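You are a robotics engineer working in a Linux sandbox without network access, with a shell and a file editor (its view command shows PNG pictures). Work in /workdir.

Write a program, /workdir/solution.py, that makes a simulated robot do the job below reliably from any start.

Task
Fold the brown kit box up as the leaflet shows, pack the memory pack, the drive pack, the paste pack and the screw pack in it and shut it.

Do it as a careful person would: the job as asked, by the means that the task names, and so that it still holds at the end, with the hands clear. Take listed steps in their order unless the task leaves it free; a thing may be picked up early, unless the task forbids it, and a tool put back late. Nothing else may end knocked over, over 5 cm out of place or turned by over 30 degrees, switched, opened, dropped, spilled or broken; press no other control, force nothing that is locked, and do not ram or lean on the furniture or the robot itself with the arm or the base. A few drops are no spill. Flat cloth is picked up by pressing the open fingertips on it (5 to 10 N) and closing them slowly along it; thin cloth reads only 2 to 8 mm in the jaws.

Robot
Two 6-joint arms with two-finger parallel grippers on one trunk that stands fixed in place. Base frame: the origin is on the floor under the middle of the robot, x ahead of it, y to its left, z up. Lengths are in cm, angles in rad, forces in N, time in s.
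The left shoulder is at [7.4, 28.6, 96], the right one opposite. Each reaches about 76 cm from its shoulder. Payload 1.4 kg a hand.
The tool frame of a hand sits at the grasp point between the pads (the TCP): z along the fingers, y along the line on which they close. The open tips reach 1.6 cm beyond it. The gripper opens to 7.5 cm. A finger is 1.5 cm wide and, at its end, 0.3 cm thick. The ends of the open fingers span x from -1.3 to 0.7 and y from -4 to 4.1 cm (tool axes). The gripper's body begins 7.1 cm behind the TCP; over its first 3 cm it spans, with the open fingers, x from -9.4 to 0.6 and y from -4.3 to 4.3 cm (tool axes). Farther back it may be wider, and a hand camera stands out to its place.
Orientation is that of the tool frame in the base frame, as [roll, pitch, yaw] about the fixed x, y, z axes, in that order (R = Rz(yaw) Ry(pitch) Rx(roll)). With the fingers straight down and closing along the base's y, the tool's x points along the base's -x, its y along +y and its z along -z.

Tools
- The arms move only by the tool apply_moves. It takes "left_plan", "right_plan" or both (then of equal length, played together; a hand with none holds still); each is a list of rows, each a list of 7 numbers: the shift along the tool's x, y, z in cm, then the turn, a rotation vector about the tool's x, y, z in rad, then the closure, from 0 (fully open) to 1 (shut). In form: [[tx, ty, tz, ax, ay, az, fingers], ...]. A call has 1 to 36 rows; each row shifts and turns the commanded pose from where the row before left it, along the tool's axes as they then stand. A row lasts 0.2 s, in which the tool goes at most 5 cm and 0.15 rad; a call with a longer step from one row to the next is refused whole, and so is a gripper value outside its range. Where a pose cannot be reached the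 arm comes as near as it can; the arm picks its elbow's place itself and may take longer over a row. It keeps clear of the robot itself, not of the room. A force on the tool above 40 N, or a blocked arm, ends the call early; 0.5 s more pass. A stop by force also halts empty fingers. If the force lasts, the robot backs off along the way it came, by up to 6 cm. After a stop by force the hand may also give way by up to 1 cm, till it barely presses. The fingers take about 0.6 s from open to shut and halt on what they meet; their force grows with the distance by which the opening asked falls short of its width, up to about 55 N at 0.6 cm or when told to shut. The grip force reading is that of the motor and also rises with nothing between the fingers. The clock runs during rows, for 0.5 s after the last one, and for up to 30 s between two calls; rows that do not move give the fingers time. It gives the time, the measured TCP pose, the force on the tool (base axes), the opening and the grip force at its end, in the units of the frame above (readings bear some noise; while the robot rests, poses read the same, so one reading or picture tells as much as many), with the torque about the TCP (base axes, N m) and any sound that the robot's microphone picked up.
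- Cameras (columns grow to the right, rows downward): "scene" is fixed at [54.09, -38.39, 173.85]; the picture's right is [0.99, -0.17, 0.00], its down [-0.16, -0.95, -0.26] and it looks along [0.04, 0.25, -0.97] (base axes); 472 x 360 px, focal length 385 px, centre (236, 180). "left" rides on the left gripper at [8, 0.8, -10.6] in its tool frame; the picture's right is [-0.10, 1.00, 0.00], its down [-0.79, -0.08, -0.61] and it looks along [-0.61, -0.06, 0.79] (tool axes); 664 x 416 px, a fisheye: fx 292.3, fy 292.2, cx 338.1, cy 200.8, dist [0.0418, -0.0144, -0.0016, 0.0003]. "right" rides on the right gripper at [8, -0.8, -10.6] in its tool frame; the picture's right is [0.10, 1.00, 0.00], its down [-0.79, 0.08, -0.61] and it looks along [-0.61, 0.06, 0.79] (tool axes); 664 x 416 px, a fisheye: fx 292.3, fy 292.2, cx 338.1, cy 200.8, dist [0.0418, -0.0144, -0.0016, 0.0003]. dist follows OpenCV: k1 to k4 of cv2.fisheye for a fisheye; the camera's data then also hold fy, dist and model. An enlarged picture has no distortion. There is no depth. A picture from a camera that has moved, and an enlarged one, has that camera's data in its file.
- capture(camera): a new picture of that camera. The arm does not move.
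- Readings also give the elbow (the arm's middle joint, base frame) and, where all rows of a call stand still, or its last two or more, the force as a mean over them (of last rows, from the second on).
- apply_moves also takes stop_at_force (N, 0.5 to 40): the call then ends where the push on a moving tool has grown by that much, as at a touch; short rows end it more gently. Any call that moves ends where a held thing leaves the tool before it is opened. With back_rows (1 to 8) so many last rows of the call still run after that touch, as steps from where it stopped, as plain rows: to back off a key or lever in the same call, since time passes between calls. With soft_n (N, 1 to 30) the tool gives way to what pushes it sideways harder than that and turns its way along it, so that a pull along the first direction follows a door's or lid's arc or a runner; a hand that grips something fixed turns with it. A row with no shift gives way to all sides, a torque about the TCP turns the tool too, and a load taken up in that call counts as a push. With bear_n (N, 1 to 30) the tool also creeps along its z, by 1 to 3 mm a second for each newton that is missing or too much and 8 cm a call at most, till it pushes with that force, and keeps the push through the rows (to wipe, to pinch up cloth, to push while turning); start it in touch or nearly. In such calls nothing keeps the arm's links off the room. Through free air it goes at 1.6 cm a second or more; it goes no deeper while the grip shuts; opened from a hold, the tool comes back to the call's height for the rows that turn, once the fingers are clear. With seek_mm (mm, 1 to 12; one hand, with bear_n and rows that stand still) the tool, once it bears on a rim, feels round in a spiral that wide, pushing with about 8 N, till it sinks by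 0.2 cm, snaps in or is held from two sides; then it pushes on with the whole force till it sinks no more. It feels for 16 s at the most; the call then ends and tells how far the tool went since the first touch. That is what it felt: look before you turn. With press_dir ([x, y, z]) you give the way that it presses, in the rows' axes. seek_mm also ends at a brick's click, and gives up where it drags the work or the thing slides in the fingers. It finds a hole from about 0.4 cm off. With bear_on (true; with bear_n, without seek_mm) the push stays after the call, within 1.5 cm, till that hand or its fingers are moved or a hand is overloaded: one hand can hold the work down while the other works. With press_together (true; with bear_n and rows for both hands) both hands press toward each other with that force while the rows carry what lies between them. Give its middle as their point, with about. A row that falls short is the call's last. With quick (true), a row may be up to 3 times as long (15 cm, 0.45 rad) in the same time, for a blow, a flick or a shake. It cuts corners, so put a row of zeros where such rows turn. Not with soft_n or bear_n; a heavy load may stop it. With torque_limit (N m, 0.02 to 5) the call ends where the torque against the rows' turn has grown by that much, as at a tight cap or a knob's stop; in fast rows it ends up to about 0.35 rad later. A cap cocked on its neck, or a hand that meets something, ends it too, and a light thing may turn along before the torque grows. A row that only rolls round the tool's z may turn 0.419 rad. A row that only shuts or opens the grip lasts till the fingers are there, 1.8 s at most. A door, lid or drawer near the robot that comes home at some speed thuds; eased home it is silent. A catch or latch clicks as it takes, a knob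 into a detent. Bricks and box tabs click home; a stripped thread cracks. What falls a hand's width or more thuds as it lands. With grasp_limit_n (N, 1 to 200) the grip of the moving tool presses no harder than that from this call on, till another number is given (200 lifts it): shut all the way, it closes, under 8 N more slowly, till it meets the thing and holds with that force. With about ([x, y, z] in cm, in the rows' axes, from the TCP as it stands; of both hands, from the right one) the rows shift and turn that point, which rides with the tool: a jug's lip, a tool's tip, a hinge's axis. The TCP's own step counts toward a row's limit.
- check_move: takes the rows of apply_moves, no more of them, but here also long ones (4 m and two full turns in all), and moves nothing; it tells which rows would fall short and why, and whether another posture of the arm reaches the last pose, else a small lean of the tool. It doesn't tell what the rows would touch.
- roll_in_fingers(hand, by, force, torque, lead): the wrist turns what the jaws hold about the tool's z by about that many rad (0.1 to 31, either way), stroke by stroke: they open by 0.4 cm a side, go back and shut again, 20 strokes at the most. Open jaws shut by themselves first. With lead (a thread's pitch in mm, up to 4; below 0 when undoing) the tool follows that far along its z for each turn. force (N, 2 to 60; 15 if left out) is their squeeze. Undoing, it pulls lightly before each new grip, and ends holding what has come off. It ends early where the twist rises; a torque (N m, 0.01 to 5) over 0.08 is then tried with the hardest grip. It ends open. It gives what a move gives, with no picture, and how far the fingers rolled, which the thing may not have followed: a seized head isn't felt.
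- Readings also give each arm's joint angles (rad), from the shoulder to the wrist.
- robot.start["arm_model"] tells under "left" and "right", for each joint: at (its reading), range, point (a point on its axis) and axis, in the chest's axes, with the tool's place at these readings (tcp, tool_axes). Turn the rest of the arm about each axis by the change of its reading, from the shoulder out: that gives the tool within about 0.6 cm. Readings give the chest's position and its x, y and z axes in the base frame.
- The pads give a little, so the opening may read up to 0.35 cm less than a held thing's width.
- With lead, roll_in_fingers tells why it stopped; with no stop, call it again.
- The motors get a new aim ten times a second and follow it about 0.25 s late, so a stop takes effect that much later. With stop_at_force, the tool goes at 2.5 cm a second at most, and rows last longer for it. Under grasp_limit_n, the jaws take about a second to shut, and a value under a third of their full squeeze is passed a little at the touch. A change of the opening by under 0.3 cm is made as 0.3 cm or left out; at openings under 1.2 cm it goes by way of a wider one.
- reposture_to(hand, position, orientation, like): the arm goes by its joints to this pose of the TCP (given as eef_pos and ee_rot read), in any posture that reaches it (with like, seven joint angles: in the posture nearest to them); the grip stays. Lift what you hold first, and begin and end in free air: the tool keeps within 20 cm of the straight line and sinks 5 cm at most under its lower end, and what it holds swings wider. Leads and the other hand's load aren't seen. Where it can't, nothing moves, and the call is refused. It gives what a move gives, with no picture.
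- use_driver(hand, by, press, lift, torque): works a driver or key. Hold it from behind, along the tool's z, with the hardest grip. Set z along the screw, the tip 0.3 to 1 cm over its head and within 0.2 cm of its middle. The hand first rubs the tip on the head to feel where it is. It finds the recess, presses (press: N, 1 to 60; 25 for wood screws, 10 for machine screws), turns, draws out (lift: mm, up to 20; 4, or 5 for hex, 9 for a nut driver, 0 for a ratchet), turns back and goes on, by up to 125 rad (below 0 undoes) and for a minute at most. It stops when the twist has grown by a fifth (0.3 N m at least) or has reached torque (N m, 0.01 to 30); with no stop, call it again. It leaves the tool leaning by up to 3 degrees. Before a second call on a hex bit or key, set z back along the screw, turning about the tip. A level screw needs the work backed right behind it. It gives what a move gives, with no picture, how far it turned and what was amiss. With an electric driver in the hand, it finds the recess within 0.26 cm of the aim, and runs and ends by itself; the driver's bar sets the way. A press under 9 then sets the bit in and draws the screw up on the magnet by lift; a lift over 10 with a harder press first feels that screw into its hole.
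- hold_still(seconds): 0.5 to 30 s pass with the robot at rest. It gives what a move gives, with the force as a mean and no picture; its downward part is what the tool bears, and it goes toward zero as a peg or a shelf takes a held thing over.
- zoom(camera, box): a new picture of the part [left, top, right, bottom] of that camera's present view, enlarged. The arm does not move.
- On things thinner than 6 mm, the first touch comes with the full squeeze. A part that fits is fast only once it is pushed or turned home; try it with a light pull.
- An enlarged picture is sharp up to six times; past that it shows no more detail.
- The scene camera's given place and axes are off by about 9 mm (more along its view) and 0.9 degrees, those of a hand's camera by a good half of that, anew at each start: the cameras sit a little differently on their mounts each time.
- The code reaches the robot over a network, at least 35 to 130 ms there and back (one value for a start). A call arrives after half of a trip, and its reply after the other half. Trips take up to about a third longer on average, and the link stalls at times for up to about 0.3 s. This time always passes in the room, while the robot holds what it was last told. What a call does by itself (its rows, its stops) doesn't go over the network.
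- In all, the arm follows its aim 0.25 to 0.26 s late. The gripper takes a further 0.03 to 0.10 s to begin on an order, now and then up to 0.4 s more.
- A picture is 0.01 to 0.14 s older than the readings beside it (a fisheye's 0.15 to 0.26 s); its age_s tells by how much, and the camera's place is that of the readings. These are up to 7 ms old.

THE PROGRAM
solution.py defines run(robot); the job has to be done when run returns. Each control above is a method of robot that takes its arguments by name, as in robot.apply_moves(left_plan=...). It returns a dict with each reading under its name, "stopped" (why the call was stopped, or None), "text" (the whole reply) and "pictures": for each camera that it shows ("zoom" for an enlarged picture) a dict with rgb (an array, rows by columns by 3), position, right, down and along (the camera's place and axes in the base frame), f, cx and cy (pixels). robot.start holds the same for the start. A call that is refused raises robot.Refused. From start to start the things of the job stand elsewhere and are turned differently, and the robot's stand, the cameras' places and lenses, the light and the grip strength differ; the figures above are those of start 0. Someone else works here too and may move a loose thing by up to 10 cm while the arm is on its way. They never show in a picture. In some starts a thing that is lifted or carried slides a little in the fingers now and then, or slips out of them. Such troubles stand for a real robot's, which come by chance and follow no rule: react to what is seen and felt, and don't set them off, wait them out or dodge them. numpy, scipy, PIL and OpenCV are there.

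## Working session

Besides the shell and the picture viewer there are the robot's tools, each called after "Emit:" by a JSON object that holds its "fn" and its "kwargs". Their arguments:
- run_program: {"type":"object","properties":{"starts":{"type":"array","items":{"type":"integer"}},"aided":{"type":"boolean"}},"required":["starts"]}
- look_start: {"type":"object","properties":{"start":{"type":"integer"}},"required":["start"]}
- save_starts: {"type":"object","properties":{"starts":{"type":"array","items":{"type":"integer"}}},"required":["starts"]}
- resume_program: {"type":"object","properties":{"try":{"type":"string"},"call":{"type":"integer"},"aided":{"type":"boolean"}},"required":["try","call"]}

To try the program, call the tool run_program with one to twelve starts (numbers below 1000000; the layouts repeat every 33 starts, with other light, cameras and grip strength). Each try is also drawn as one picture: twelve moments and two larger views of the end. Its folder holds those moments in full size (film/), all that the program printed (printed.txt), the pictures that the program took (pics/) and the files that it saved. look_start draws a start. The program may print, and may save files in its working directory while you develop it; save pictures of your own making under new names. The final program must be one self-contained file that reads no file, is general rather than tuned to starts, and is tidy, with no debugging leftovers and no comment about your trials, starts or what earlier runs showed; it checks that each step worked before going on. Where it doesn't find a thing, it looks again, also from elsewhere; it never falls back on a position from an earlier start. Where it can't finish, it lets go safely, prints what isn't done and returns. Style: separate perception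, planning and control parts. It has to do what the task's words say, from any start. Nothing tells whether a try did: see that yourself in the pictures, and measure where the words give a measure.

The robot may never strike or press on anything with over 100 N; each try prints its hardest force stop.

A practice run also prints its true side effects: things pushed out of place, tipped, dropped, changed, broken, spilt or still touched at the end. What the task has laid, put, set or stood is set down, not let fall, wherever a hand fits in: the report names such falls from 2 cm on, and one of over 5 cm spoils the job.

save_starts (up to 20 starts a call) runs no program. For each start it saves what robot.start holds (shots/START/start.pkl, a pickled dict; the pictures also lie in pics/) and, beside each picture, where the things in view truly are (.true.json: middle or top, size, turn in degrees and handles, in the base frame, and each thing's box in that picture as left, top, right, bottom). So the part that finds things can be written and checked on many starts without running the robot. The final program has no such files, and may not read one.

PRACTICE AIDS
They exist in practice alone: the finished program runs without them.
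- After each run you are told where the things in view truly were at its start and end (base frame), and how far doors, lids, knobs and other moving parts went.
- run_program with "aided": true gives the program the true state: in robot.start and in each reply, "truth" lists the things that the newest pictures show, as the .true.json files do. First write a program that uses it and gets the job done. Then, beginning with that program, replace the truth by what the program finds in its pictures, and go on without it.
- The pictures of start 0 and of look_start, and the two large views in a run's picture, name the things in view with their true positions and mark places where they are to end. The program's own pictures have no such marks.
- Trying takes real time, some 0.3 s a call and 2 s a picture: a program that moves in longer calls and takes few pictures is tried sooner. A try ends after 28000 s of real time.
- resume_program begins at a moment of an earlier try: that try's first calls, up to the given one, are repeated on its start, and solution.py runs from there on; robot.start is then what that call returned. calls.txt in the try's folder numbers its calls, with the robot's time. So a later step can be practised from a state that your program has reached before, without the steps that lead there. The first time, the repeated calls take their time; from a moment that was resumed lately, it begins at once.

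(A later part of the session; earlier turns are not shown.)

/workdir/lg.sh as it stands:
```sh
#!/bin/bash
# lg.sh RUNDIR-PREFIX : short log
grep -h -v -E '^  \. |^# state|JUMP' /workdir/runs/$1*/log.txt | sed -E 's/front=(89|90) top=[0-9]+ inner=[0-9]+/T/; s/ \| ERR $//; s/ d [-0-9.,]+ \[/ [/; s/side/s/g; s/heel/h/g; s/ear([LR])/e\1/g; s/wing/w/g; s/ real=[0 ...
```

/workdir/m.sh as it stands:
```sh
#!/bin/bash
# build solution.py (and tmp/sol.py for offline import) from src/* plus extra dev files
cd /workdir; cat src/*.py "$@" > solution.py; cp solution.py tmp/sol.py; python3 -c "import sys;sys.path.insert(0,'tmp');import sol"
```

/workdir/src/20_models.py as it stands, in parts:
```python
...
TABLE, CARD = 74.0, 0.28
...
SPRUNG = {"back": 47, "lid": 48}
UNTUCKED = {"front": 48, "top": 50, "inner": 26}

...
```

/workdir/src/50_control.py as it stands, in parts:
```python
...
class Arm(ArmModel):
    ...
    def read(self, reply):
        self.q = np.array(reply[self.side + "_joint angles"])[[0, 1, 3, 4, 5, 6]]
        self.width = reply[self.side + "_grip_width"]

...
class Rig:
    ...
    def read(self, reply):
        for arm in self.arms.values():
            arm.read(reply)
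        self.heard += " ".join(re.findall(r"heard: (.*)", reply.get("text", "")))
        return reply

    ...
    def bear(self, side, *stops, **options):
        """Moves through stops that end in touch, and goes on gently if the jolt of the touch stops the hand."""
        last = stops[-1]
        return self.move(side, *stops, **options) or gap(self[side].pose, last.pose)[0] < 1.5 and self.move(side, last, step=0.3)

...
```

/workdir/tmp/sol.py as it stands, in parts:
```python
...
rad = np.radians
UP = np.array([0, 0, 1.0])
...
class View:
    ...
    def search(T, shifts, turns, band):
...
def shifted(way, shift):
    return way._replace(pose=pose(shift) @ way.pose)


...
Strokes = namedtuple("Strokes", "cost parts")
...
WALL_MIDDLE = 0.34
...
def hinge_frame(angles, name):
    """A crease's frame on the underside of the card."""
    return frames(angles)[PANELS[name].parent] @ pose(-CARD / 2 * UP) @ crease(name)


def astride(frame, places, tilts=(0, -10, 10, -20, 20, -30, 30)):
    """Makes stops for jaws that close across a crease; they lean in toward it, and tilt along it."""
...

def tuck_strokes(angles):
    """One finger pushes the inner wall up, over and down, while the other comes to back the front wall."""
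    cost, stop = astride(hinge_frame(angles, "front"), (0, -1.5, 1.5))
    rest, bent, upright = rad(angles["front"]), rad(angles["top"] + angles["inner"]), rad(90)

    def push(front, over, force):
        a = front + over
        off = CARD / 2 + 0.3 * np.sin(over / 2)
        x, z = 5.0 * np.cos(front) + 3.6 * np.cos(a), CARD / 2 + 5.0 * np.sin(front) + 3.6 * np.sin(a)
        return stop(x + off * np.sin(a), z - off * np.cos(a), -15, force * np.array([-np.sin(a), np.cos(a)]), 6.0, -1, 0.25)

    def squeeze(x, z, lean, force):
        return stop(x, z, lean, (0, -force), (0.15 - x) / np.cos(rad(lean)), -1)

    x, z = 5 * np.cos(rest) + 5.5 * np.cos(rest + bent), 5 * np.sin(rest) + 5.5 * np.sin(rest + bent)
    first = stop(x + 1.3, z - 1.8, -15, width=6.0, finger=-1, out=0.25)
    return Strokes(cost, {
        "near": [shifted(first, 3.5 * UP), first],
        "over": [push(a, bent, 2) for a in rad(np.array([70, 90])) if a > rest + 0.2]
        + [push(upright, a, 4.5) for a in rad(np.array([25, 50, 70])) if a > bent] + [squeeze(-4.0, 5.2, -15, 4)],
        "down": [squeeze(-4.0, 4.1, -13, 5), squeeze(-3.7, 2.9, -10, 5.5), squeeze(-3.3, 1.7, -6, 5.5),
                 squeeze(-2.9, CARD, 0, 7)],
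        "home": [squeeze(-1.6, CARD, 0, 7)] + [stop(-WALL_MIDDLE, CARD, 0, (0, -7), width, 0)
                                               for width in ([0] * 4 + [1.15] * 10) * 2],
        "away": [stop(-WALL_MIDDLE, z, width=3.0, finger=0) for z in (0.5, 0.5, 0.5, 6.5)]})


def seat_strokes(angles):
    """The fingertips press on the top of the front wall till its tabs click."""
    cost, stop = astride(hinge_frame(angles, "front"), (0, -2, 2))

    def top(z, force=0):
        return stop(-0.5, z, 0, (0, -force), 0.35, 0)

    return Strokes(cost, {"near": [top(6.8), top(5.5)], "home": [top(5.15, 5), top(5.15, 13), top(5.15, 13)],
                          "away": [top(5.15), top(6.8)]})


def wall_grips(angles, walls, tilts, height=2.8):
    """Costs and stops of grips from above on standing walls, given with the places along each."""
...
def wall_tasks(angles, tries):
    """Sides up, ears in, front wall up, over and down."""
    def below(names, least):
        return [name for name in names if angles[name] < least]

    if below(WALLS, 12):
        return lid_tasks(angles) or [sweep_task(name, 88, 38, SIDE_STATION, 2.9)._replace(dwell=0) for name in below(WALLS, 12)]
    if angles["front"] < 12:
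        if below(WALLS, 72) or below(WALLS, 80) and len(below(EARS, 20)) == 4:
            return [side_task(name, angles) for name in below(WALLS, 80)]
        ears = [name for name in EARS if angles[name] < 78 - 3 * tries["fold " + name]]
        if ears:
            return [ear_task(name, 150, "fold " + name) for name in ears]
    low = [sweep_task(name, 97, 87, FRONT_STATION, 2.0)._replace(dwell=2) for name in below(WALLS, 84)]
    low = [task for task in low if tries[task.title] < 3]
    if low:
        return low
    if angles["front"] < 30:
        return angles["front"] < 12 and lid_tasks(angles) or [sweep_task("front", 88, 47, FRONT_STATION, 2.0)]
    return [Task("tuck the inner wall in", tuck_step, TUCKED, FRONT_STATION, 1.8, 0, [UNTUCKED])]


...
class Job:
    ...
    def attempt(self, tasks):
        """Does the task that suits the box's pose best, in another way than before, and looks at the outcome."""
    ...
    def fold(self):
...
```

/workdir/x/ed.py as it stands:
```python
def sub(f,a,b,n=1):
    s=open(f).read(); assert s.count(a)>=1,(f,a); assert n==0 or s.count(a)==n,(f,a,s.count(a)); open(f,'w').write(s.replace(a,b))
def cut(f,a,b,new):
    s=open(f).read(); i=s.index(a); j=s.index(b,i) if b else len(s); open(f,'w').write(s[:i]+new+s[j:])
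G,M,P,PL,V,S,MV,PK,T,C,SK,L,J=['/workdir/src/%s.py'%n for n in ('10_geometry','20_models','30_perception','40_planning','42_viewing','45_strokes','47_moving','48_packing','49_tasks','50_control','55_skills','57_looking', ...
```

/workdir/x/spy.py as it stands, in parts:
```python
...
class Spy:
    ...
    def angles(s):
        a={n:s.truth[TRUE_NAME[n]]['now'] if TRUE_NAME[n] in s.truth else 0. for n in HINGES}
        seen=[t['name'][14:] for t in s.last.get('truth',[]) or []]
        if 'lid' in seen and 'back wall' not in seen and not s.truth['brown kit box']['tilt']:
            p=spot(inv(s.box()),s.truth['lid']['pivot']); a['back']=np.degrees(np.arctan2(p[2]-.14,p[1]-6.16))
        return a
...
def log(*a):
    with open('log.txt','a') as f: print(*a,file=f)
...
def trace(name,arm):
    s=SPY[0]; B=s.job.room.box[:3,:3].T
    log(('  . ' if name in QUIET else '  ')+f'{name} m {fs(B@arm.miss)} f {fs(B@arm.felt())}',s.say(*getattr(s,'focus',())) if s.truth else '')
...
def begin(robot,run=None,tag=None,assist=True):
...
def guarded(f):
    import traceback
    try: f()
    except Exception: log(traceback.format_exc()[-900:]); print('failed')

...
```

```bash
cd /workdir
W=150 ./lg.sh 071_start51 | grep -v through | cut -c1-150 | sed -n '2,60p'
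```

```text
TASK lift the lid left c1.9 z 0.2,-0.1,-1.0o hold -6.0,-3.5,-15.3 t=96
 76 0.43 [41.2,15.3,-32] lid=11
TASK fold lid to 66 left c1.3 z 0.6,-0.0,-0.8o hold -3.0,-0.0,-8.0 t=148
 102 0.43 [41.2,15.3,-32] lid=25 | ERR wL+3
TASK fold sR to 88 right c2.7 z -0.4,0.7,-0.6o hold -3.0,3.5,-10.1 t=191
 131 0.44 [41.1,15.4,-33] lid=20 sR=41
move 42.0,6.0,-42.0 via 42.0,6.0,-42.0 press {'l': [-7.0, 9.0], 'r': [6.0, -14.0]}
 144 0.42 [41.8,6.8,-41] lid=23 sR=40
TASK fold sL to 88 left c2.0 z 0.6,-0.4,-0.7o hold 0.0,-3.5,-8.1 t=269
 173 0.40 [42.5,6.5,-42] lid=20 sL=33 sR=40
TASK fold sL to 147 left c1.3 z 0.4,-0.0,-0.9s hold 6.0,-3.5,-8.1 t=326
 206 0.42 [43.8,5.5,-45] lid=20 sL=82 sR=40
TASK fold sR to 147 right c1.3 z -0.3,0.5,-0.8s hold -3.0,3.5,-8.1 t=382
 238 0.43 [43.8,5.5,-45] lid=22 sL=82 eR=-34 hR=-34
TASK fold hL left c2.6 z 0.4,0.0,-0.9s hold 3.0,-3.5,-8.0 t=431
 264 0.41 [43.8,5.5,-45] lid=22 sL=76 eR=-34 hR=-34 | ERR wR+4
move 42.0,8.0,-35.0 via 42.0,8.0,-35.0 pinch {'l': [-10.0, 0.0]}
 280 0.44 [41.4,8.3,-35] lid=22 sL=77 eR=-34 hR=-34 | ERR hR-3
TASK fold eR right c4.0 z -0.5,0.5,-0.7s hold -6.0,0.0,-8.0 t=534
 312 0.44 [41.4,8.2,-35] lid=22 sL=77 sR=82 hR=-34
move 40.0,6.0,0.0 via 40.0,6.0,0.0 pinch {'l': [-10.0, 0.0]}
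 326 0.47 [39.6,5.9,0] lid=22 sL=79 sR=82 hR=-34
TASK fold eL right c2.9 z 0.0,0.6,-0.8s hold 3.0,3.5,-8.0 t=622
 352 0.47 [39.6,5.9,0] lid=22 sL=76 sR=82 hR=-34
move 40.0,8.0,28.0 via 40.0,8.0,28.0 pinch {'l': [-10.0, -0.0]}
 366 0.46 [39.7,7.8,27] lid=22 sL=77 sR=82 hR=-34
TASK fold hR left c3.1 z -0.4,-0.4,-0.8s hold 0.0,-3.5,-8.0 t=704
 395 0.45 [39.7,7.9,27] lid=22 sL=77 sR=80
TASK fold sR to 97 left c1.1 z 0.0,-0.0,-1.0s hold -6.0,-3.5,-8.0 t=755
 413 0.46 [39.5,7.7,27] lid=22 sL=76
TASK fold sL to 97 right c1.7 z 0.1,0.2,-1.0s hold 3.0,3.5,-8.0 t=796
 437 0.44 [39.5,7.7,27] lid=22 sL=82
TASK fold sL to 97 right c1.6 z -0.2,0.3,-0.9s hold 3.0,3.5,-8.0 t=842
 461 0.46 [39.6,7.9,27] lid=22 sL=82 hR=80
TASK fold sL to 97 right c1.7 z 0.4,0.6,-0.7s hold 3.0,3.5,-8.0 t=891
 480 0.46 [39.6,7.9,27] lid=22 sL=82 hR=80
TASK fold front to 88 right c1.4 z 0.4,0.6,-0.7s hold -6.0,0.0,-8.0 t=928
 510 0.47 [39.5,8.0,27] front=47 lid=20 sL=82 hR=80 | ERR wL-4
TASK tuck the inner wall in right c1.5 z 0.2,0.3,-1.0o hold -0.0,3.5,-8.0 t=985
 538 0.50 [39.7,7.9,27] front=52 top=51 inner=63 lid=20 sL=83 hR=80 | ERR front-3 top+8 inner-7 eR+16
TASK tuck the inner wall in right c1.7 z 0.2,0.3,-1.0o hold -0.0,3.5,-8.0 t=1032
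 563 0.49 [39.2,6.3,32] front=60 top=13 inner=63 lid=23 sL=82 hR=80 | ERR front-21 top+41 inner-23 wL-3
move 40.0,6.0,-7.0 via 40.0,6.0,-7.0 pinch {'l': [-10.0, -0.0]}
 577 0.46 [39.4,5.8,-7] front=45 top=27 inner=63 lid=23 sL=82 hR=80 | ERR front-5 top+20 inner-16 eR+3
TASK tuck the inner wall in right c2.0 z -0.0,0.3,-1.0o hold 0.0,3.5,-8.0 t=1105
 602 0.48 [39.6,5.7,-6] front=47 top=27 inner=63 lid=22 sL=82 hR=80 | ERR front-5 top+19 inner-16 eL-3
TASK tuck the inner wall in right c2.9 z 0.3,0.2,-0.9o hold 0.0,3.5,-8.0 t=1148
 629 0.48 [39.3,5.6,-6] front=52 top=26 inner=63 lid=23 sL=82 hR=80 | ERR front-4 top+18 inner-16 eR+7
TASK tuck the inner wall in right c3.3 z -0.0,0.3,-1.0o hold 0.0,3.5,-8.0 t=1196
 655 0.49 [39.6,5.3,-5] front=47 top=27 inner=63 lid=22 sL=82 hR=80 | ERR top+16 inner-14 eL-4
TASK tuck the inner wall in right c4.1 z 0.5,0.2,-0.8o hold -0.0,3.5,-8.0 t=1241
 680 0.50 [39.7,5.2,-5] front=52 top=33 inner=69 lid=23 sL=82 hR=80 | ERR top+22 inner-26 eL-8
TASK tuck the inner wall in right c4.2 z -0.0,0.3,-1.0o hold -0.0,3.5,-8.0 t=1287
 704 0.48 [39.9,5.0,-5] front=52 top=33 inner=69 lid=23 sL=82 hR=80 | ERR front-5 top+22 inner-19 eL-6
TASK tuck the inner wall in right c5.0 z 0.5,0.2,-0.8o hold 0.0,3.5,-8.0 t=1331
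  !! 1357.1 719 stopped in row 12 (right hand): the held thing left the tool; ']
 730 0.48 [40.0,4.4,-4] front=52 top=33 inner=71 lid=23 sL=82 hR=80 | ERR front-5 top+22 inner-19 sR+3
TROUBLE Traceback (most recent call last):
<run_path>.Stuck: could not tuck the inner wall in
```

```bash
cd /workdir; awk '/TASK tuck/{p++} p>=1&&p<=3' runs/071_start51/log.txt | grep -v -E "^#|check|\. near|\. hold|\. under|\. rests|through" | sed -E 's/^  \. //; s/side/s/g; s/heel/h/g; s/ear([LR])/e\1/g; s/ real=[0-9]+//; s/front/F/g; s/inner/in/g; s/\[[^]]*\]//' | cut -c1-130 | head -50
```

```text
TASK tuck the in wall in right cost 1.5 z 0.2,0.3,-1.0o hold -0.0,3.5,-8.0 t=985
~ m -0.1,0.4,0.3 f 0.5,0.2,-0.2  F=75 top=3 in=2 sL=82 eL=90 sR=90 eR=90
~ m -0.1,-0.4,-0.1 f 0.5,2.0,-0.9  F=88 top=4 in=3 sL=82 eL=90 sR=90 eR=90
~ m -0.0,0.1,-0.2 f 0.5,3.5,-2.7  F=91 top=13 in=11 sL=82 eL=91 sR=89 eR=92
~ m -0.0,0.0,-0.1 f 0.4,2.3,-4.1  F=91 top=32 in=13 sL=82 eL=94 sR=89 eR=96
~ m -0.0,0.0,-0.2 f 0.5,0.9,-4.7  F=91 top=50 in=13 sL=82 eL=97 sR=89 eR=96
~ m 0.0,-0.7,-0.4 f 0.5,2.8,-4.4  F=91 top=79 in=12 sL=87 eL=98 sR=89 eR=95
over m 0.0,-0.7,-0.4 f 0.5,2.8,-4.4  F=91 top=79 in=12 sL=87 eL=98 sR=89 eR=95
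down m -0.1,-0.1,-0.2 f -0.2,0.1,-6.2  F=90 top=98 in=54 sL=91 eL=92 sR=91 eR=92
home m -0.2,-0.1,-0.4 f 0.0,-0.5,-5.8  F=90 top=70 in=109 sL=88 eL=90 sR=91 eR=90
away m -0.1,-0.5,-0.0 f 0.1,0.3,-0.1  F=86 top=58 in=82 sL=88 eL=89 sR=91 eR=90
 look538 0.50 d -0.0,0.2,-0.2  F=52 top=51 in=63 lid=20 sL=83 eL=88 hL=92 sR=91 eR=90 hR=80 | ERR F-3 top+8 in-7 eR+16
TASK tuck the in wall in right cost 1.7 z 0.2,0.3,-1.0o hold -0.0,3.5,-8.0 t=1032
~ m 0.1,-0.0,-0.0 f -0.7,1.0,-0.8  F=56 top=55 in=66 sL=89 eL=97 sR=91 eR=90
~ m -0.5,0.3,-0.9 f 0.0,1.3,-0.9  F=57 top=51 in=62 sL=84 eL=94 sR=91 eR=90
~ m -0.4,-0.6,-1.6 f -0.5,2.7,3.8  F=72 top=10 in=93 sL=82 eL=89 sR=91 eR=90
over m -0.4,-0.6,-1.6 f -0.5,2.7,3.8  F=72 top=10 in=93 sL=82 eL=89 sR=91 eR=90
down m -0.5,-1.1,1.2 f 1.7,1.8,-12.5  F=70 top=16 in=106 sL=90 eL=92 sR=91 eR=96
home m -0.5,-0.2,1.2 f 1.7,0.6,-11.9  F=70 top=16 in=105 sL=90 eL=89 sR=91 eR=89
away m -0.1,-0.1,-1.6 f -0.2,-0.1,4.9  F=60 top=12 in=105 sL=87 eL=86 sR=90 eR=89
  JUMP 560 apply_moves  [40.3, 7.4, 76.5] 27.0 -> [39.2, 6.3, 74.2] 32.0
 look563 0.49 d 0.0,0.3,0.4  F=60 top=13 in=63 lid=23 sL=82 eL=84 hL=92 sR=90 eR=89 hR=80 | ERR F-21 top+41 in-23 wingL-3
move 40.0,6.0,-7.0 via 40.0,6.0,-7.0 pinch {'l': }
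  JUMP 570 apply_moves  [39.0, 6.3, 74.2] 33.0 -> [39.4, 5.8, 74.3] -7.0
 look577 0.46 d 0.1,0.2,0.2  F=45 top=27 in=63 lid=23 sL=82 eL=84 hL=92 sR=90 eR=89 hR=80 | ERR F-5 top+20 in-16 eR+3
TASK tuck the in wall in right cost 2.0 z -0.0,0.3,-1.0o hold 0.0,3.5,-8.0 t=1105
~ m -0.1,-0.2,-0.5 f -0.2,0.5,1.5  F=61 top=43 in=65 sL=82 eL=90 sR=90 eR=89
~ m 0.0,-0.4,0.1 f -0.5,1.0,-0.4  F=55 top=39 in=63 sL=82 eL=90 sR=90 eR=89
~ m -0.1,-1.1,0.1 f -0.9,7.9,-3.9  F=71 top=12 in=83 sL=82 eL=90 sR=90 eR=89
over m -0.1,-1.1,0.1 f -0.9,7.9,-3.9  F=71 top=12 in=83 sL=82 eL=90 sR=90 eR=89
down m -0.1,-1.9,3.1 f -0.7,3.9,-20.0  F=56 top=32 in=91 sL=91 eL=141 sR=91 eR=140
home m -0.2,-0.8,3.1 f -0.1,2.4,-19.1  F=54 top=33 in=90 sL=91 eL=118 sR=91 eR=116
away m -0.1,-0.6,-1.6 f 0.3,-0.6,4.5  F=58 top=27 in=89 sL=84 eL=96 sR=91 eR=90
 look602 0.48 d 0.0,0.2,-0.2  F=47 top=27 in=63 lid=22 sL=82 eL=90 hL=92 sR=91 eR=90 hR=80 | ERR F-5 top+19 in-16 eL-3
```

```bash
cd /workdir; cat > x/s1.py <<'E'
import sys,re,glob
for d in sorted(sum((glob.glob(f'/workdir/runs/{r}_*') for r in sys.argv[1:]),[])):
    L=open(d+'/log.txt').read().split('\n'); out=[]; t=None
    for l in L:
        if l.startswith('TASK'): t=l; first=True; p0=None
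        elif t and 'to 147' in t:
            n=t.split()[2]
            if '. hold' in l: p0=re.search(r'\[([-\d.]+),([-\d.]+),([-\d]+)',l).groups()
            if '. over' in l:
                p1=re.search(r'\[([-\d.]+),([-\d.]+),([-\d]+)',l).groups(); mx=re.search(n+r'=(\d+)',l)
                sl=((float(p1[0])-float(p0[0]))**2+(float(p1[1])-float(p0[1]))**2)**.5
            if ' look' in l and first:
                first=False; a,e=l.split('| ERR'); tr=re.search(n+r'=(\d+)',a); er=re.search(n+r'([-+]\d+)',e)
                out.append(f"{n[-1]}{mx and mx[1]}>{tr and tr[1]}{er[1] if er else ''}(s{sl:.1f} h{t.split()[11].split(',')[0][:-2]})")
        elif t and 'tuck' in t and '. ~' in l and first:
            first=False; out.append('| '+' '.join(re.findall(r'side.=(\d+)',l)))
        elif t and 'tuck' in t and ('. home' in l or '. away' in l): out.append('/'.join(re.findall(r'(?:top|inner)=(\d+)',l)))
    print(d[14:17],d[23:],' '.join(out)[:130])
E
python3 x/s1.py 067 070 071
```

```text
067 0 R146>86(s0.2 h-6) L144>85(s0.2 h-3) | 82 87 78/102 78/101
067 1 R148>87(s0.2 h-6) L144>85(s0.1 h3) | 83 86 77/104 77/102
067 13 R147>87(s0.1 h-6) L145>86(s0.1 h3) | 86 88 77/103 77/102
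067 20 L141>84(s0.7 h6) R148>88(s0.1 h-6) | 84 88 78/102 78/101
067 25 L144>85(s0.2 h6) R160>94(s0.1 h-6) | 86 92 74/106 75/104
067 30 R149>87(s0.3 h-6) L146>86(s0.1 h3) | 87 87 80/99 80/98
067 6 R148>88(s0.2 h-6) L141>83-4(s0.7 h3) L143>85(s0.0 h3) | 86 87 77/104 77/102
067 7 L143>84(s0.3 h6) R146>86(s0.5 h-6) | 85 84 62/31 | 85 87 79/100 79/100
070 0 R143>85(s1.6 h-6) L143>84(s0.3 h3) | 85 85 63/32
070 35 R146>86(s0.1 h-6) L143>85(s0.8 h3) | 85 87 73/106 74/105
070 36 L147>87(s0.2 h3) R151>88(s0.1 h-6) | 87 89 78/102 78/100
070 40 L146>86(s0.2 h3) R148>88(s0.1 h-0) | 87 88 76/104 76/103
070 43 R146>86(s0.7 h-6) L143>84(s0.7 h3) | 84 87 77/102 78/101
070 49 R150>88(s0.1 h-6) L144>85(s0.4 h-0) | 86 89 79/100 79/100
070 56 R146>86(s0.0 h-6) L144>86(s0.2 h3) | 86 87 77/102 78/101
070 58 L146>87(s0.2 h6) R158>92(s0.1 h-3) | 88 92 74/106 75/104
070 62 R152>90(s0.0 h-6) L148>88(s0.1 h0) | 89 82 77/102 77/102
070 65 R150>89(s0.1 h-6) L146>86(s0.1 h-0) | 87 90 80/99 80/99
071 36 R154>90(s0.1 h-3) L146>87(s0.4 h3) | 87 91 79/102 79/100
071 37 R146>86(s0.0 h-6) L147>87(s0.5 h3) | 88 87 77/102 77/102
071 38 R159>93(s0.1 h-6) L144>85(s0.2 h3) | 86 92 78/100 78/100
071 41 R150>88(s0.1 h-6) L145>86(s0.5 h3) | 86 89 73/107 74/105
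071 42 L146>86(s0.1 h3) R121>71-43(s0.4 h-6) R147>87(s0.1 h-3) | 87 88 79/100 79/100
071 44 L143>85(s0.6 h-3) R80>72(s4.0 h-6) R147>87(s0.1 h-6) | 85 88 79/100 79/100
071 45 L145>85(s0.2 h6) R144>85(s0.3 h-3) | 85 86 78/102 78/101
071 47 R148>88(s0.2 h-6) L147>87(s0.5 h3) | 87 88 78/101 78/101
071 48 R147>87(s0.1 h-6) L146>86(s0.1 h3) | 87 88 79/101 79/100
071 50 R149>88(s0.2 h-6) L143>84(s1.2 h3) | 85 89 80/100 80/99
071 51 L138>82(s1.6 h6) R158>92(s0.0 h-3) | 82 90 70/109 58/82 | 89 91 16/105 12/105 | 82 90 33/90 27/89 | 82 91 35/88 25/86 | 82 91 36/8
071 58 L146>86(s0.2 h6) R152>90(s0.1 h-6) | 84 85 77/103 78/101
```

```bash
cd /workdir; grep -n "# state" runs/071_start51/log.txt | sed -n '14,19p'; grep -n "TASK tuck" runs/071_start51/log.txt | head -2; grep -B2 "TASK tuck" runs/071_start41/log.txt | cut -c1-60; cat > x/t3.py <<'E'
def run(robot):
    spy,job=begin(robot,'071_start51',510,assist=False)
    rig=job.rig; bear=rig.bear
    def bear2(side,*stops,**o):
        if len(stops)<20: return bear(side,*stops,**o)
        def tr(tag): trace(f'{tag} w={rig[side].width:.2f} F={spy.last[side+"_finger_force"]:.0f}',rig[side])
        bear(side,stops[0],**o); tr('pre')
        for w in WIDTHS:
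            bear(side,*[stops[1]._replace(width=w)]*4,**o); tr(f'ask {w}')
        return True
    rig.bear=bear2
    def f():
        job.attempt(wall_tasks(job.room.angles,job.tries))
    guarded(f); print(open('log.txt').read()[-1500:])
WIDTHS=[1.3,0.95,0.6,1.15,1.5]
E
./m.sh x/spy.py x/t3.py
```

```text
223:# state 461 call 461
234:# state 480 call 480
251:# state 510 call 510
268:# state 538 call 538
283:# state 563 call 563
302:# state 602 call 602
252:TASK tuck the inner wall in right cost 1.5 z 0.2,0.3,-1.0o hold -0.0,3.5,-8.0 t=985 real=1302
269:TASK tuck the inner wall in right cost 1.7 z 0.2,0.3,-1.0o hold -0.0,3.5,-8.0 t=1032 real=1367
 look462 0.49 d -0.1,0.1,-0.3 [35.7,4.6,15] front=44 lid=15 
# state 462 call 462
TASK tuck the inner wall in right cost 1.8 z -0.0,0.3,-1.0o 
```

Emit:
{"fn": "resume_program", "kwargs": {"try": "071_start51", "call": 510, "aided": true}}

```text
start 51: the program ran to its end; ended at 1040 s after 38 calls; force stops 0; side effects: none; picture: runs/072_start51/film.png
truly, at the start (base frame, cm): brown kit box middle [41.2, 15.3, 74.1], turned -32.0 degrees; memory pack middle [65.9, -3.8, 75.2], turned -42.0 degrees; brown kit box inside top [41.2, 15.4, 74.3], turned -32.0 degrees; drive pack middle [70.6, 1.4, 75.2], turned -42.0 degrees; paste pack middle [61.3, -9.0, 75.3], turned -42.0 degrees; screw pack middle [56.8, -14.0, 75.3], turned -42.0 degrees; brown kit box left side middle [31.3, 21.4, 74.1], turned to 0.0 degrees (shut 90.0, open 0.0); brown kit box left back ear middle [35.8, 28.6, 74.1], turned to 0.0 degrees (shut 90.0, open 0.0); brown kit box left front ear middle [26.7, 13.9, 74.1], turned to -0.0 degrees (shut 90.0, open 0.0); brown kit box back wall middle [45.7, 22.5, 74.1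], turned to -0.0 degrees (shut 90.0, open 0.0); brown kit box front wall middle [36.6, 8.0, 74.1], turned to -0.0 degrees (shut 90.0, open 0.0); brown kit box wall top middle [35.2, 5.6, 74.1], turned to -0.0 degrees (shut 90.0, open 0.0); brown kit box inner wall middle [33.7, 3.4, 74.1], turned to -0.0 degrees (shut 90.0, open 0.0); brown kit box left lid wing middle [41.2, 35.1, 74.1], turned to 0.0 degrees (shut 90.0, open 0.0); brown kit box lid middle [49.9, 29.4, 74.1], turned to -0.0 degrees (shut 90.0, open 0.0); brown kit box right side middle [51.0, 9.1, 74.1], turned to 0.0 degrees (shut 90.0, open 0.0)
truly, at the end (base frame, cm): brown kit box middle [39.7, 7.9, 74.2], turned 27.0 degrees; memory pack middle [65.9, -3.8, 75.2], turned -42.0 degrees; brown kit box inside top [39.6, 8.1, 74.3], turned 27.0 degrees; drive pack middle [70.6, 1.4, 75.2], turned -42.0 degrees; paste pack middle [61.3, -9.0, 75.3], turned -42.0 degrees; screw pack middle [56.8, -14.0, 75.3], turned -42.0 degrees; brown kit box lid flap middle [29.1, 28.8, 78.7], turned to 1.1 degrees (shut 90.0, open 0.0); brown kit box wall top middle [42.3, 2.7, 79.0], turned to 79.5 degrees (shut 90.0, open 0.0); brown kit box left front ear middle [36.7, -0.1, 76.6], turned to 89.6 degrees (shut 90.0, open 0.0); brown kit box left lid wing middle [22.9, 17.9, 76.2], turned to 0.2 degrees (shut 90.0, open 0.0); brown kit box lid middle [32.3, 22.4, 76.1], turned to 20.0 degrees (shut 90.0, open 0.0); brown kit box left side middle [31.5, 3.8, 76.6], turned to 88.7 degrees (shut 90.0, open 0.0); brown kit box inner wall middle [42.2, 3.0, 76.7], turned to 99.5 degrees (shut 90.0, open 0.0); brown kit box front wall middle [42.5, 2.4, 76.6], turned to 89.5 degrees (shut 90.0, open 0.0); brown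 kit box left back ear middle [31.3, 10.1, 76.6], turned to 92.3 degrees (shut 90.0, open 0.0); brown kit box back wall middle [35.8, 15.6, 74.2], turned to -0.0 degrees (shut 90.0, open 0.0)
truly, parts that move: brown kit box left side turns from 90 (shut) to 0 (open) degrees: 0 at the start, 0 to 138.4 on the way, 88.7 at the end; brown kit box left back ear turns from 90 (shut) to 0 (open) degrees: 0 at the start, -8.1 to 157.3 on the way, 92.3 at the end; brown kit box left front ear turns from 90 (shut) to 0 (open) degrees: -0 at the start, -8.1 to 152.4 on the way, 89.6 at the end; brown kit box back wall turns from 90 (shut) to 0 (open) degrees: -0 at the start, -1.6 to 9.7 on the way, -0 at the end; brown kit box front wall turns from 90 (shut) to 0 (open) degrees: -0 at the start, -0 to 90.8 on the way, 89.5 at the end; brown kit box wall top turns from 90 (shut) to 0 (open) degrees: -0 at the start, -0 to 97.7 on the way, 79.5 at the end; brown kit box inner wall turns from 90 (shut) to 0 (open) degrees: -0 at the start, -0 to 103.6 on the way, 99.5 at the end; brown kit box left lid wing turns from 90 (shut) to 0 (open) degrees: 0 at the start, 0 to 0.2 on the way, 0.2 at the end
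-0.1,-6.1 [39.7,7.9,27] front=90 top=98 inner=55 sideL=91 earL=92 sideR=91 earR=92
  pre w=1.91 F=12 m -0.3,-0.0,-0.4 f 0.4,-0.4,-6.4 [39.7,7.9,27] front=89 top=80 inner=87 sideL=89 earL=90 sideR=90 earR=90
  !! 1016.1 531 stopped in row 4 (right hand): the held thing left the tool; ']
  ask 1.3 w=1.29 F=1 m -0.3,-0.3,-0.4 f -0.2,-0.2,-5.6 [39.7,7.9,27] front=90 top=76 inner=103 sideL=89 earL=90 sideR=90 earR=90
  !! 1020.9 535 stopped in row 4 (right hand): the held thing left the tool; ']
  ask 0.95 w=0.97 F=2 m -0.2,-0.2,-0.4 f -0.3,-0.4,-5.5 [39.7,7.9,27] front=90 top=79 inner=101 sideL=89 earL=90 sideR=90 earR=90
  ask 0.6 w=0.90 F=26 m -0.3,-0.2,-0.4 f -0.2,-0.4,-5.6 [39.7,7.9,27] front=90 top=80 inner=101 sideL=89 earL=90 sideR=90 earR=90
  ask 1.15 w=1.17 F=0 m -0.3,-0.2,-0.4 f -0.2,-0.4,-5.6 [39.7,7.9,27] front=90 top=80 inner=100 sideL=89 earL=90 sideR=90 earR=90
  ask 1.5 w=1.48 F=0 m -0.3,-0.3,-0.4 f -0.2,-0.2,-5.5 [39.7,7.9,27] front=90 top=80 inner=100 sideL=89 earL=90 sideR=90 earR=90
  . home m -0.3,-0.3,-0.4 f -0.2,-0.2,-5.5 [39.7,7.9,27] front=90 top=80 inner=100 sideL=89 earL=90 sideR=90 earR=90
  . away m -0.3,-0.6,-0.1 f -0.2,0.3,0.4 [39.7,7.9,27] front=90 top=80 inner=100 sideL=89 earL=90 sideR=90 earR=90
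  . through m -0.2,-0.6,-0.1 f -0.3,0.3,0.3 [39.7,7.9,27] front=90 top=80 inner=100 sideL=89 earL=90 sideR=90 earR=90
 look548 0.48 d 0.0,0.1,-0.1 [39.7,7.9,27] front=90 top=80 inner=100 lid=20 sideL=89 earL=90 heelL=92 sideR=90 earR=90 heelR=80 | ERR
```

```bash
cd /workdir/x; cat > e2.py <<'E'
from ed import *
cut(S,'def tuck_strokes','def seat_strokes','''def tuck_strokes(angles):
    """One finger pushes the inner wall up, over and down, while the other comes to back the front wall.

    The jaws then ease the inner wall's tabs over their slots; a hard squeeze would lift them out again.
    """
    cost, stop = astride(hinge_frame(angles, "front"), (0, -1.5, 1.5))
    rest, bent, upright = rad(angles["front"]), rad(angles["top"] + angles["inner"]), rad(90)

    def push(front, over, force):
        a = front + over
        off = CARD / 2 + 0.3 * np.sin(over / 2)
        x, z = 5.0 * np.cos(front) + 3.6 * np.cos(a), CARD / 2 + 5.0 * np.sin(front) + 3.6 * np.sin(a)
        return stop(x + off * np.sin(a), z - off * np.cos(a), -15, force * np.array([-np.sin(a), np.cos(a)]), 6.0, -1, 0.25)

    def backing(front, force=0.0, off=0.0):
        return stop(4.0 * np.cos(front) + CARD / 2 + off, 4.0 * np.sin(front), -22, (-force, 0))

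    def squeeze(x, z, lean, force):
        return stop(x, z, lean, (0, -force), (0.15 - x) / np.cos(rad(lean)), -1)

    if bent < rad(60):
        x, z = 5 * np.cos(rest) + 5.5 * np.cos(rest + bent), 5 * np.sin(rest) + 5.5 * np.sin(rest + bent)
        first = stop(x + 1.3, z - 1.8, -15, width=6.0, finger=-1, out=0.25)
        over = [push(a, bent, 2) for a in rad(np.array([70, 90])) if a > rest + 0.2]
        over += [push(upright, a, 4.5) for a in rad(np.array([25, 50, 70])) if a > bent]
    else:
        first = backing(min(rest, rad(50)), off=1.6)
        over = [backing(a, 2.5) for a in rad(np.array([60, 75, 90]))] + [squeeze(-4.2, 6.2, -22, 0)]
    return Strokes(cost, {
        "near": [shifted(first, 3.5 * UP), first],
        "over": over + [squeeze(-4.0, 5.2, -15, 4)],
        "down": [squeeze(-4.0, 4.1, -13, 5), squeeze(-3.7, 2.9, -10, 5.5), squeeze(-3.3, 1.7, -6, 5.5),
                 squeeze(-2.9, CARD, 0, 7)],
        "home": [squeeze(-1.6, CARD, 0, 7)] + [stop(-WALL_MIDDLE, CARD, 0, (0, -7), width, 0)
                                               for width in np.repeat([1.3, 0.95, 0.6, 1.15, 1.5], 6)],
        "away": [stop(-WALL_MIDDLE, z, width=3.0, finger=0) for z in (0.5, 0.5, 0.5, 6.5)]})


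''')
sub(M,'UNTUCKED = {"front": 48, "top": 50, "inner": 26}','UNTUCKED = [{"front": 50, "top": 52, "inner": inner} for inner in (28, 60)]')
sub(T,'[UNTUCKED]','UNTUCKED',2)
E
python3 e2.py; cd ..; cat > x/t3.py <<'E'
def run(robot):
    spy,job=begin(robot,'071_start51',TAG,assist=False)
    def f():
        job.work_off=lambda p:None; job.fold()
    guarded(f)
TAG=510
E
./m.sh x/spy.py x/t3.py
```

```text
(no output)
```

Emit:
{"fn": "resume_program", "kwargs": {"try": "071_start51", "call": 510, "aided": true}}

```text
start 51: the program ran to its end; ended at 1058 s after 44 calls; force stops 0; side effects: none; picture: runs/073_start51/film.png
truly, at the start (base frame, cm): brown kit box middle [41.2, 15.3, 74.1], turned -32.0 degrees; memory pack middle [65.9, -3.8, 75.2], turned -42.0 degrees; brown kit box inside top [41.2, 15.4, 74.3], turned -32.0 degrees; drive pack middle [70.6, 1.4, 75.2], turned -42.0 degrees; paste pack middle [61.3, -9.0, 75.3], turned -42.0 degrees; screw pack middle [56.8, -14.0, 75.3], turned -42.0 degrees; brown kit box left side middle [31.3, 21.4, 74.1], turned to 0.0 degrees (shut 90.0, open 0.0); brown kit box left back ear middle [35.8, 28.6, 74.1], turned to 0.0 degrees (shut 90.0, open 0.0); brown kit box left front ear middle [26.7, 13.9, 74.1], turned to -0.0 degrees (shut 90.0, open 0.0); brown kit box back wall middle [45.7, 22.5, 74.1], turned to -0.0 degrees (shut 90.0, open 0.0); brown kit box front wall middle [36.6, 8.0, 74.1], turned to -0.0 degrees (shut 90.0, open 0.0); brown kit box wall top middle [35.2, 5.6, 74.1], turned to -0.0 degrees (shut 90.0, open 0.0); brown kit box inner wall middle [33.7, 3.4, 74.1], turned to -0.0 degrees (shut 90.0, open 0.0); brown kit box left lid wing middle [41.2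, 35.1, 74.1], turned to 0.0 degrees (shut 90.0, open 0.0); brown kit box lid middle [49.9, 29.4, 74.1], turned to -0.0 degrees (shut 90.0, open 0.0); brown kit box right side middle [51.0, 9.1, 74.1], turned to 0.0 degrees (shut 90.0, open 0.0)
truly, at the end (base frame, cm): brown kit box middle [39.7, 7.9, 74.2], turned 27.0 degrees; memory pack middle [65.9, -3.8, 75.2], turned -42.0 degrees; brown kit box inside top [39.6, 8.0, 74.3], turned 27.0 degrees; drive pack middle [70.6, 1.4, 75.2], turned -42.0 degrees; paste pack middle [61.3, -9.0, 75.3], turned -42.0 degrees; screw pack middle [56.8, -14.0, 75.3], turned -42.0 degrees; brown kit box lid flap middle [29.2, 28.8, 78.7], turned to 1.1 degrees (shut 90.0, open 0.0); brown kit box lid middle [32.4, 22.4, 76.1], turned to 20.0 degrees (shut 90.0, open 0.0); brown kit box left lid wing middle [22.9, 17.9, 76.2], turned to 0.2 degrees (shut 90.0, open 0.0); brown kit box left back ear middle [31.3, 10.1, 76.6], turned to 92.2 degrees (shut 90.0, open 0.0); brown kit box left front ear middle [36.7, -0.2, 76.6], turned to 89.6 degrees (shut 90.0, open 0.0); brown kit box left side middle [31.5, 3.7, 76.6], turned to 88.7 degrees (shut 90.0, open 0.0); brown kit box back wall middle [35.8, 15.5, 74.2], turned to -0.2 degrees (shut 90.0, open 0.0); brown kit box wall top middle [42.3, 2.7, 79.0], turned to 80.5 degrees (shut 90.0, open 0.0); brown kit box right lid wing middle [41.6, 27.4, 76.2], turned to 0.1 degrees (shut 90.0, open 0.0); brown kit box right back ear middle [42.6, 16.4, 76.5], turned to 79.7 degrees (shut 90.0, open 0.0)
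truly, parts that move: brown kit box left side turns from 90 (shut) to 0 (open) degrees: 0 at the start, 0 to 90.7 on the way, 88.7 at the end; brown kit box left back ear turns from 90 (shut) to 0 (open) degrees: 0 at the start, 0 to 92.3 on the way, 92.2 at the end; brown kit box left front ear turns from 90 (shut) to 0 (open) degrees: -0 at the start, -0 to 98.1 on the way, 89.6 at the end; brown kit box back wall turns from 90 (shut) to 0 (open) degrees: -0 at the start, -0.2 to -0 on the way, -0.2 at the end; brown kit box front wall turns from 90 (shut) to 0 (open) degrees: -0 at the start, -0 to 90.8 on the way, 89.5 at the end; brown kit box wall top turns from 90 (shut) to 0 (open) degrees: -0 at the start, -0 to 97.5 on the way, 80.5 at the end; brown kit box inner wall turns from 90 (shut) to 0 (open) degrees: -0 at the start, -0 to 100.9 on the way, 98.6 at the end; brown kit box left lid wing turns from 90 (shut) to 0 (open) degrees: 0 at the start, 0 to 0.2 on the way, 0.2 at the end
```

```bash
cd /workdir; cat > tl.sh <<'E'
#!/bin/bash
grep -v -E "^#|check|\. hold|\. under|\. rests|\. through" /workdir/runs/$1*/log.txt | sed -E 's/^  \. //; s/side/s/g; s/heel/h/g; s/ear([LR])/e\1/g; s/ real=[0-9]+//; s/front/F/g; s/inner/in/g; s/\[[^]]*\]//' | cut -c1-120
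E
chmod +x tl.sh; ./tl.sh 073 | tail -14; sed -i 's/^TAG=.*/TAG=538/' x/t3.py; ./m.sh x/spy.py x/t3.py
```

```text
~ m 0.0,-0.3,0.2 f 1.2,2.7,-4.3  F=91 top=25 in=13 sL=82 eL=93 sR=89 eR=96
~ m -0.0,-0.0,0.0 f 1.2,1.2,-4.9  F=91 top=48 in=13 sL=82 eL=96 sR=89 eR=96
~ m 0.1,-0.7,-0.3 f 0.7,2.5,-3.1  F=91 top=80 in=11 sL=88 eL=98 sR=89 eR=94
over m 0.1,-0.7,-0.3 f 0.7,2.5,-3.1  F=91 top=80 in=11 sL=88 eL=98 sR=89 eR=94
down m -0.2,-0.2,-0.4 f 0.1,-0.0,-6.1  F=90 top=98 in=55 sL=91 eL=92 sR=91 eR=92
home m -0.2,-0.3,-0.4 f -0.2,0.1,-5.8  F=90 top=79 in=101 sL=89 eL=90 sR=90 eR=90
away m -0.2,-0.5,-0.3 f -0.2,0.3,0.8  F=90 top=80 in=100 sL=89 eL=90 sR=90 eR=90
 look539 0.48 d 0.0,0.0,-0.2  F=90 top=80 in=100 lid=20 sL=89 eL=90 hL=92 sR=90 eR=90 hR=80 | ERR 
TASK press the F wall home left cost 0.0 z -0.0,0.0,-1.0s None t=1035
near m 0.1,-0.1,-0.1 f -0.2,0.5,0.3  F=90 top=80 in=99 sL=89 eL=90 sR=90 eR=90
  !! 1048.5 548 heard: click, click']
home m 0.0,-0.0,0.0 f -0.0,0.0,-12.8  F=90 top=80 in=99 sL=89 eL=90 sR=90 eR=90
away m -0.2,0.3,-0.6 f 0.3,0.1,1.7  F=90 top=80 in=99 sL=89 eL=90 sR=90 eR=90
 look554 0.47 d 0.1,0.2,-0.3  F=90 top=80 in=99 lid=20 sL=89 eL=90 hL=92 sR=90 eR=90 hR=80 | ERR wingL-5
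```

Emit:
{"fn": "resume_program", "kwargs": {"try": "071_start51", "call": 538, "aided": true}}

```text
start 51: the program ran to its end; ended at 1378 s after 155 calls; force stops 0; side effects: none; picture: runs/074_start51/film.png
truly, at the start (base frame, cm): brown kit box middle [41.2, 15.3, 74.1], turned -32.0 degrees; memory pack middle [65.9, -3.8, 75.2], turned -42.0 degrees; brown kit box inside top [41.2, 15.4, 74.3], turned -32.0 degrees; drive pack middle [70.6, 1.4, 75.2], turned -42.0 degrees; paste pack middle [61.3, -9.0, 75.3], turned -42.0 degrees; screw pack middle [56.8, -14.0, 75.3], turned -42.0 degrees; brown kit box left side middle [31.3, 21.4, 74.1], turned to 0.0 degrees (shut 90.0, open 0.0); brown kit box left back ear middle [35.8, 28.6, 74.1], turned to 0.0 degrees (shut 90.0, open 0.0); brown kit box left front ear middle [26.7, 13.9, 74.1], turned to -0.0 degrees (shut 90.0, open 0.0); brown kit box back wall middle [45.7, 22.5, 74.1], turned to -0.0 degrees (shut 90.0, open 0.0); brown kit box front wall middle [36.6, 8.0, 74.1], turned to -0.0 degrees (shut 90.0, open 0.0); brown kit box wall top middle [35.2, 5.6, 74.1], turned to -0.0 degrees (shut 90.0, open 0.0); brown kit box inner wall middle [33.7, 3.4, 74.1], turned to -0.0 degrees (shut 90.0, open 0.0); brown kit box left lid wing middle [41.2, 35.1, 74.1], turned to 0.0 degrees (shut 90.0, open 0.0); brown kit box lid middle [49.9, 29.4, 74.1], turned to -0.0 degrees (shut 90.0, open 0.0); brown kit box right side middle [51.0, 9.1, 74.1], turned to 0.0 degrees (shut 90.0, open 0.0)
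truly, at the end (base frame, cm): brown kit box middle [39.7, 7.9, 74.2], turned 27.0 degrees; memory pack middle [64.0, -4.5, 75.2], turned -41.0 degrees; brown kit box inside top [39.6, 8.1, 74.3], turned 27.0 degrees; drive pack middle [69.0, 0.9, 75.2], turned -39.0 degrees; paste pack middle [59.1, -9.7, 75.3], turned -40.0 degrees; screw pack middle [54.5, -14.6, 75.3], turned -41.0 degrees; brown kit box lid flap middle [29.1, 28.8, 78.7], turned to 1.1 degrees (shut 90.0, open 0.0); brown kit box lid middle [32.3, 22.5, 76.1], turned to 19.8 degrees (shut 90.0, open 0.0); brown kit box left lid wing middle [22.9, 18.0, 76.2], turned to 0.2 degrees (shut 90.0, open 0.0); brown kit box right lid wing middle [41.6, 27.4, 76.2], turned to 0.1 degrees (shut 90.0, open 0.0); brown kit box left side middle [31.3, 3.7, 76.6], turned to 83.3 degrees (shut 90.0, open 0.0); brown kit box left front ear middle [36.5, -0.3, 76.9], turned to 87.7 degrees (shut 90.0, open 0.0); brown kit box inner wall middle [42.7, 2.0, 79.2], turned to 62.6 degrees (shut 90.0, open 0.0); brown kit box back wall middle [35.8, 15.6, 74.1], turned to -0.0 degrees (shut 90.0, open 0.0); brown kit box left back ear middle [31.1, 10.0, 76.8], turned to 92.3 degrees (shut 90.0, open 0.0); brown kit box wall top middle [43.7, -0.1, 78.3], turned to 50.7 degrees (shut 90.0, open 0.0)
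truly, parts that move: brown kit box left side turns from 90 (shut) to 0 (open) degrees: 0 at the start, 0 to 90.6 on the way, 83.3 at the end; brown kit box left back ear turns from 90 (shut) to 0 (open) degrees: 0 at the start, 0 to 92.3 on the way, 92.3 at the end; brown kit box left front ear turns from 90 (shut) to 0 (open) degrees: -0 at the start, -0 to 98.3 on the way, 87.7 at the end; brown kit box back wall turns from 90 (shut) to 0 (open) degrees: -0 at the start, -0 to -0 on the way, -0 at the end; brown kit box front wall turns from 90 (shut) to 0 (open) degrees: -0 at the start, -0 to 90.8 on the way, 52.3 at the end; brown kit box wall top turns from 90 (shut) to 0 (open) degrees: -0 at the start, -0 to 97.8 on the way, 50.7 at the end; brown kit box inner wall turns from 90 (shut) to 0 (open) degrees: -0 at the start, -0 to 108.6 on the way, 62.6 at the end; brown kit box left lid wing turns from 90 (shut) to 0 (open) degrees: 0 at the start, 0 to 0.2 on the way, 0.2 at the end
failed
```

```bash
cd /workdir; ./tl.sh 074 | head -40
```

```text
TASK tuck the in wall in NO PLAN
TRAY 64.1,-6.2,-42.1 -> 64.1,-6.2,-42.1 {'r': (, '0.1,-0.1,-1.0')}
 tray554 64.6,-6.0,-42.1 (, -42.0) s -0.3,-0.3,0.0,0.6 | p -0.2,-0.3,0.0,-0.4 | m 0.1,0.1,0.0,0.6 | d 0.2,-0.1,0.0,-0.4
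 look559 0.47 d 0.0,0.2,-0.1  F=52 top=51 in=63 lid=20 sL=83 eL=88 hL=92 sR=91 eR=90 hR=80 | ERR F-3 top+5 in-3 wingL-4 
TASK tuck the in wall in NO PLAN
TRAY 64.6,-6.0,-42.1 -> 61.6,-6.0,-42.1 {'r': (, '0.2,-0.2,-1.0')}
 tray576 62.1,-6.5,-42.1 (, -43.0) s -0.1,-0.2,0.0,-1.4 | p 0.1,-0.2,0.0,-0.4 | m 0.1,0.1,0.0,-0.4 | d -0.0,-0.1,0.0,0.6
 look581 0.49 d 0.1,0.1,-0.1  F=52 top=51 in=63 lid=20 sL=83 eL=88 hL=92 sR=91 eR=90 hR=80 | ERR top+4 wingL-4 eR+9
TASK tuck the in wall in NO PLAN
TRAY 62.1,-6.5,-42.1 -> 62.1,-6.5,-42.1 {'r': (, '0.1,0.1,-1.0')}
 tray600 62.7,-6.6,-42.1 (, -41.0) s -0.1,-0.2,0.0,-1.4 | p 0.1,-0.2,0.0,-1.4 | m 0.2,-0.3,0.0,0.6 | d 0.0,-0.1,0.0,-0.4
 look605 0.48 d 0.1,0.1,-0.2  F=52 top=51 in=63 lid=20 sL=83 eL=88 hL=92 sR=91 eR=90 hR=80 | ERR wingL-5 eR+9
TASK tuck the in wall in NO PLAN
TRAY 62.7,-6.6,-42.1 -> 62.7,-6.6,-42.1 {'r': (, '0.1,0.1,-1.0')}
 tray623 62.7,-6.6,-40.6 (, -41.0) s -0.2,-0.2,0.0,0.1 | p -0.2,-0.2,0.0,-0.9 | m 0.1,-0.4,0.0,0.1 | d 0.2,0.0,0.0,0.1
 look628 0.48 d 0.0,0.2,-0.1  F=52 top=51 in=63 lid=20 sL=83 eL=88 hL=92 sR=91 eR=90 hR=80 | ERR wingL-5 eR+12
TASK tuck the in wall in NO PLAN
TRAY 62.7,-6.6,-40.6 -> 62.7,-6.6,-40.6 {'r': (, '0.1,0.1,-1.0')}
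 tray644 63.2,-6.7,-39.1 (, -39.0) s -0.1,-0.2,0.0,-0.4 | p -0.2,-0.2,0.0,0.6 | m 0.0,-0.4,0.0,-0.4 | d 0.2,0.0,0.0,-0.4
 look649 0.48 d 0.0,0.2,-0.1  F=52 top=51 in=63 lid=20 sL=83 eL=88 hL=92 sR=91 eR=90 hR=80 | ERR wingL-5 eR+10
TASK tuck the in wall in NO PLAN
TRAY 63.2,-6.7,-39.1 -> 63.2,-6.7,-39.1 {'r': (, '0.1,0.1,-1.0')}
 tray667 63.4,-6.9,-39.1 (, -38.0) s -0.2,-0.2,0.0,0.6 | p -0.2,-0.3,0.0,-0.4 | m -0.0,-0.4,0.0,-0.4 | d 0.2,-0.1,0.0,-0
 look672 0.48 d 0.1,0.2,-0.1  F=52 top=51 in=63 lid=20 sL=83 eL=88 hL=92 sR=91 eR=90 hR=80 | ERR wingL-5 eR+9
TASK tuck the in wall in NO PLAN
TRAY 63.4,-6.9,-39.1 -> 63.4,-6.9,-39.1 {'r': (, '0.1,0.1,-1.0')}
 tray688 63.4,-6.9,-39.1 (, -38.0) s -0.2,-0.2,0.0,-0.4 | p -0.2,-0.3,0.0,0.6 | m 0.0,0.1,0.0,0.6 | d 0.1,0.0,0.0,0.6
 look693 0.48 d 0.0,0.2,-0.2  F=52 top=51 in=63 lid=20 sL=83 eL=88 hL=92 sR=91 eR=90 hR=80 | ERR wingL-5 eR+10
Traceback (most recent call last):
  File "solution.py", line 2920, in guarded
    try: f()
         ~^^
  File "solution.py", line 2928, in f
    job.work_off=lambda p:None; job.fold()
                                ~~~~~~~~^^
  File "solution.py", line 2650, in fold
    self.attempt(wall_tasks(room.angles, self.tries))
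    ~~~~~~~~~~~~^^^^^^^^^^^^^^^^^^^^^^^^^^^^^^^^^^^^^
  File "solution.py", line 2911, in attempt2
    save_state(); attempt(tasks)
```

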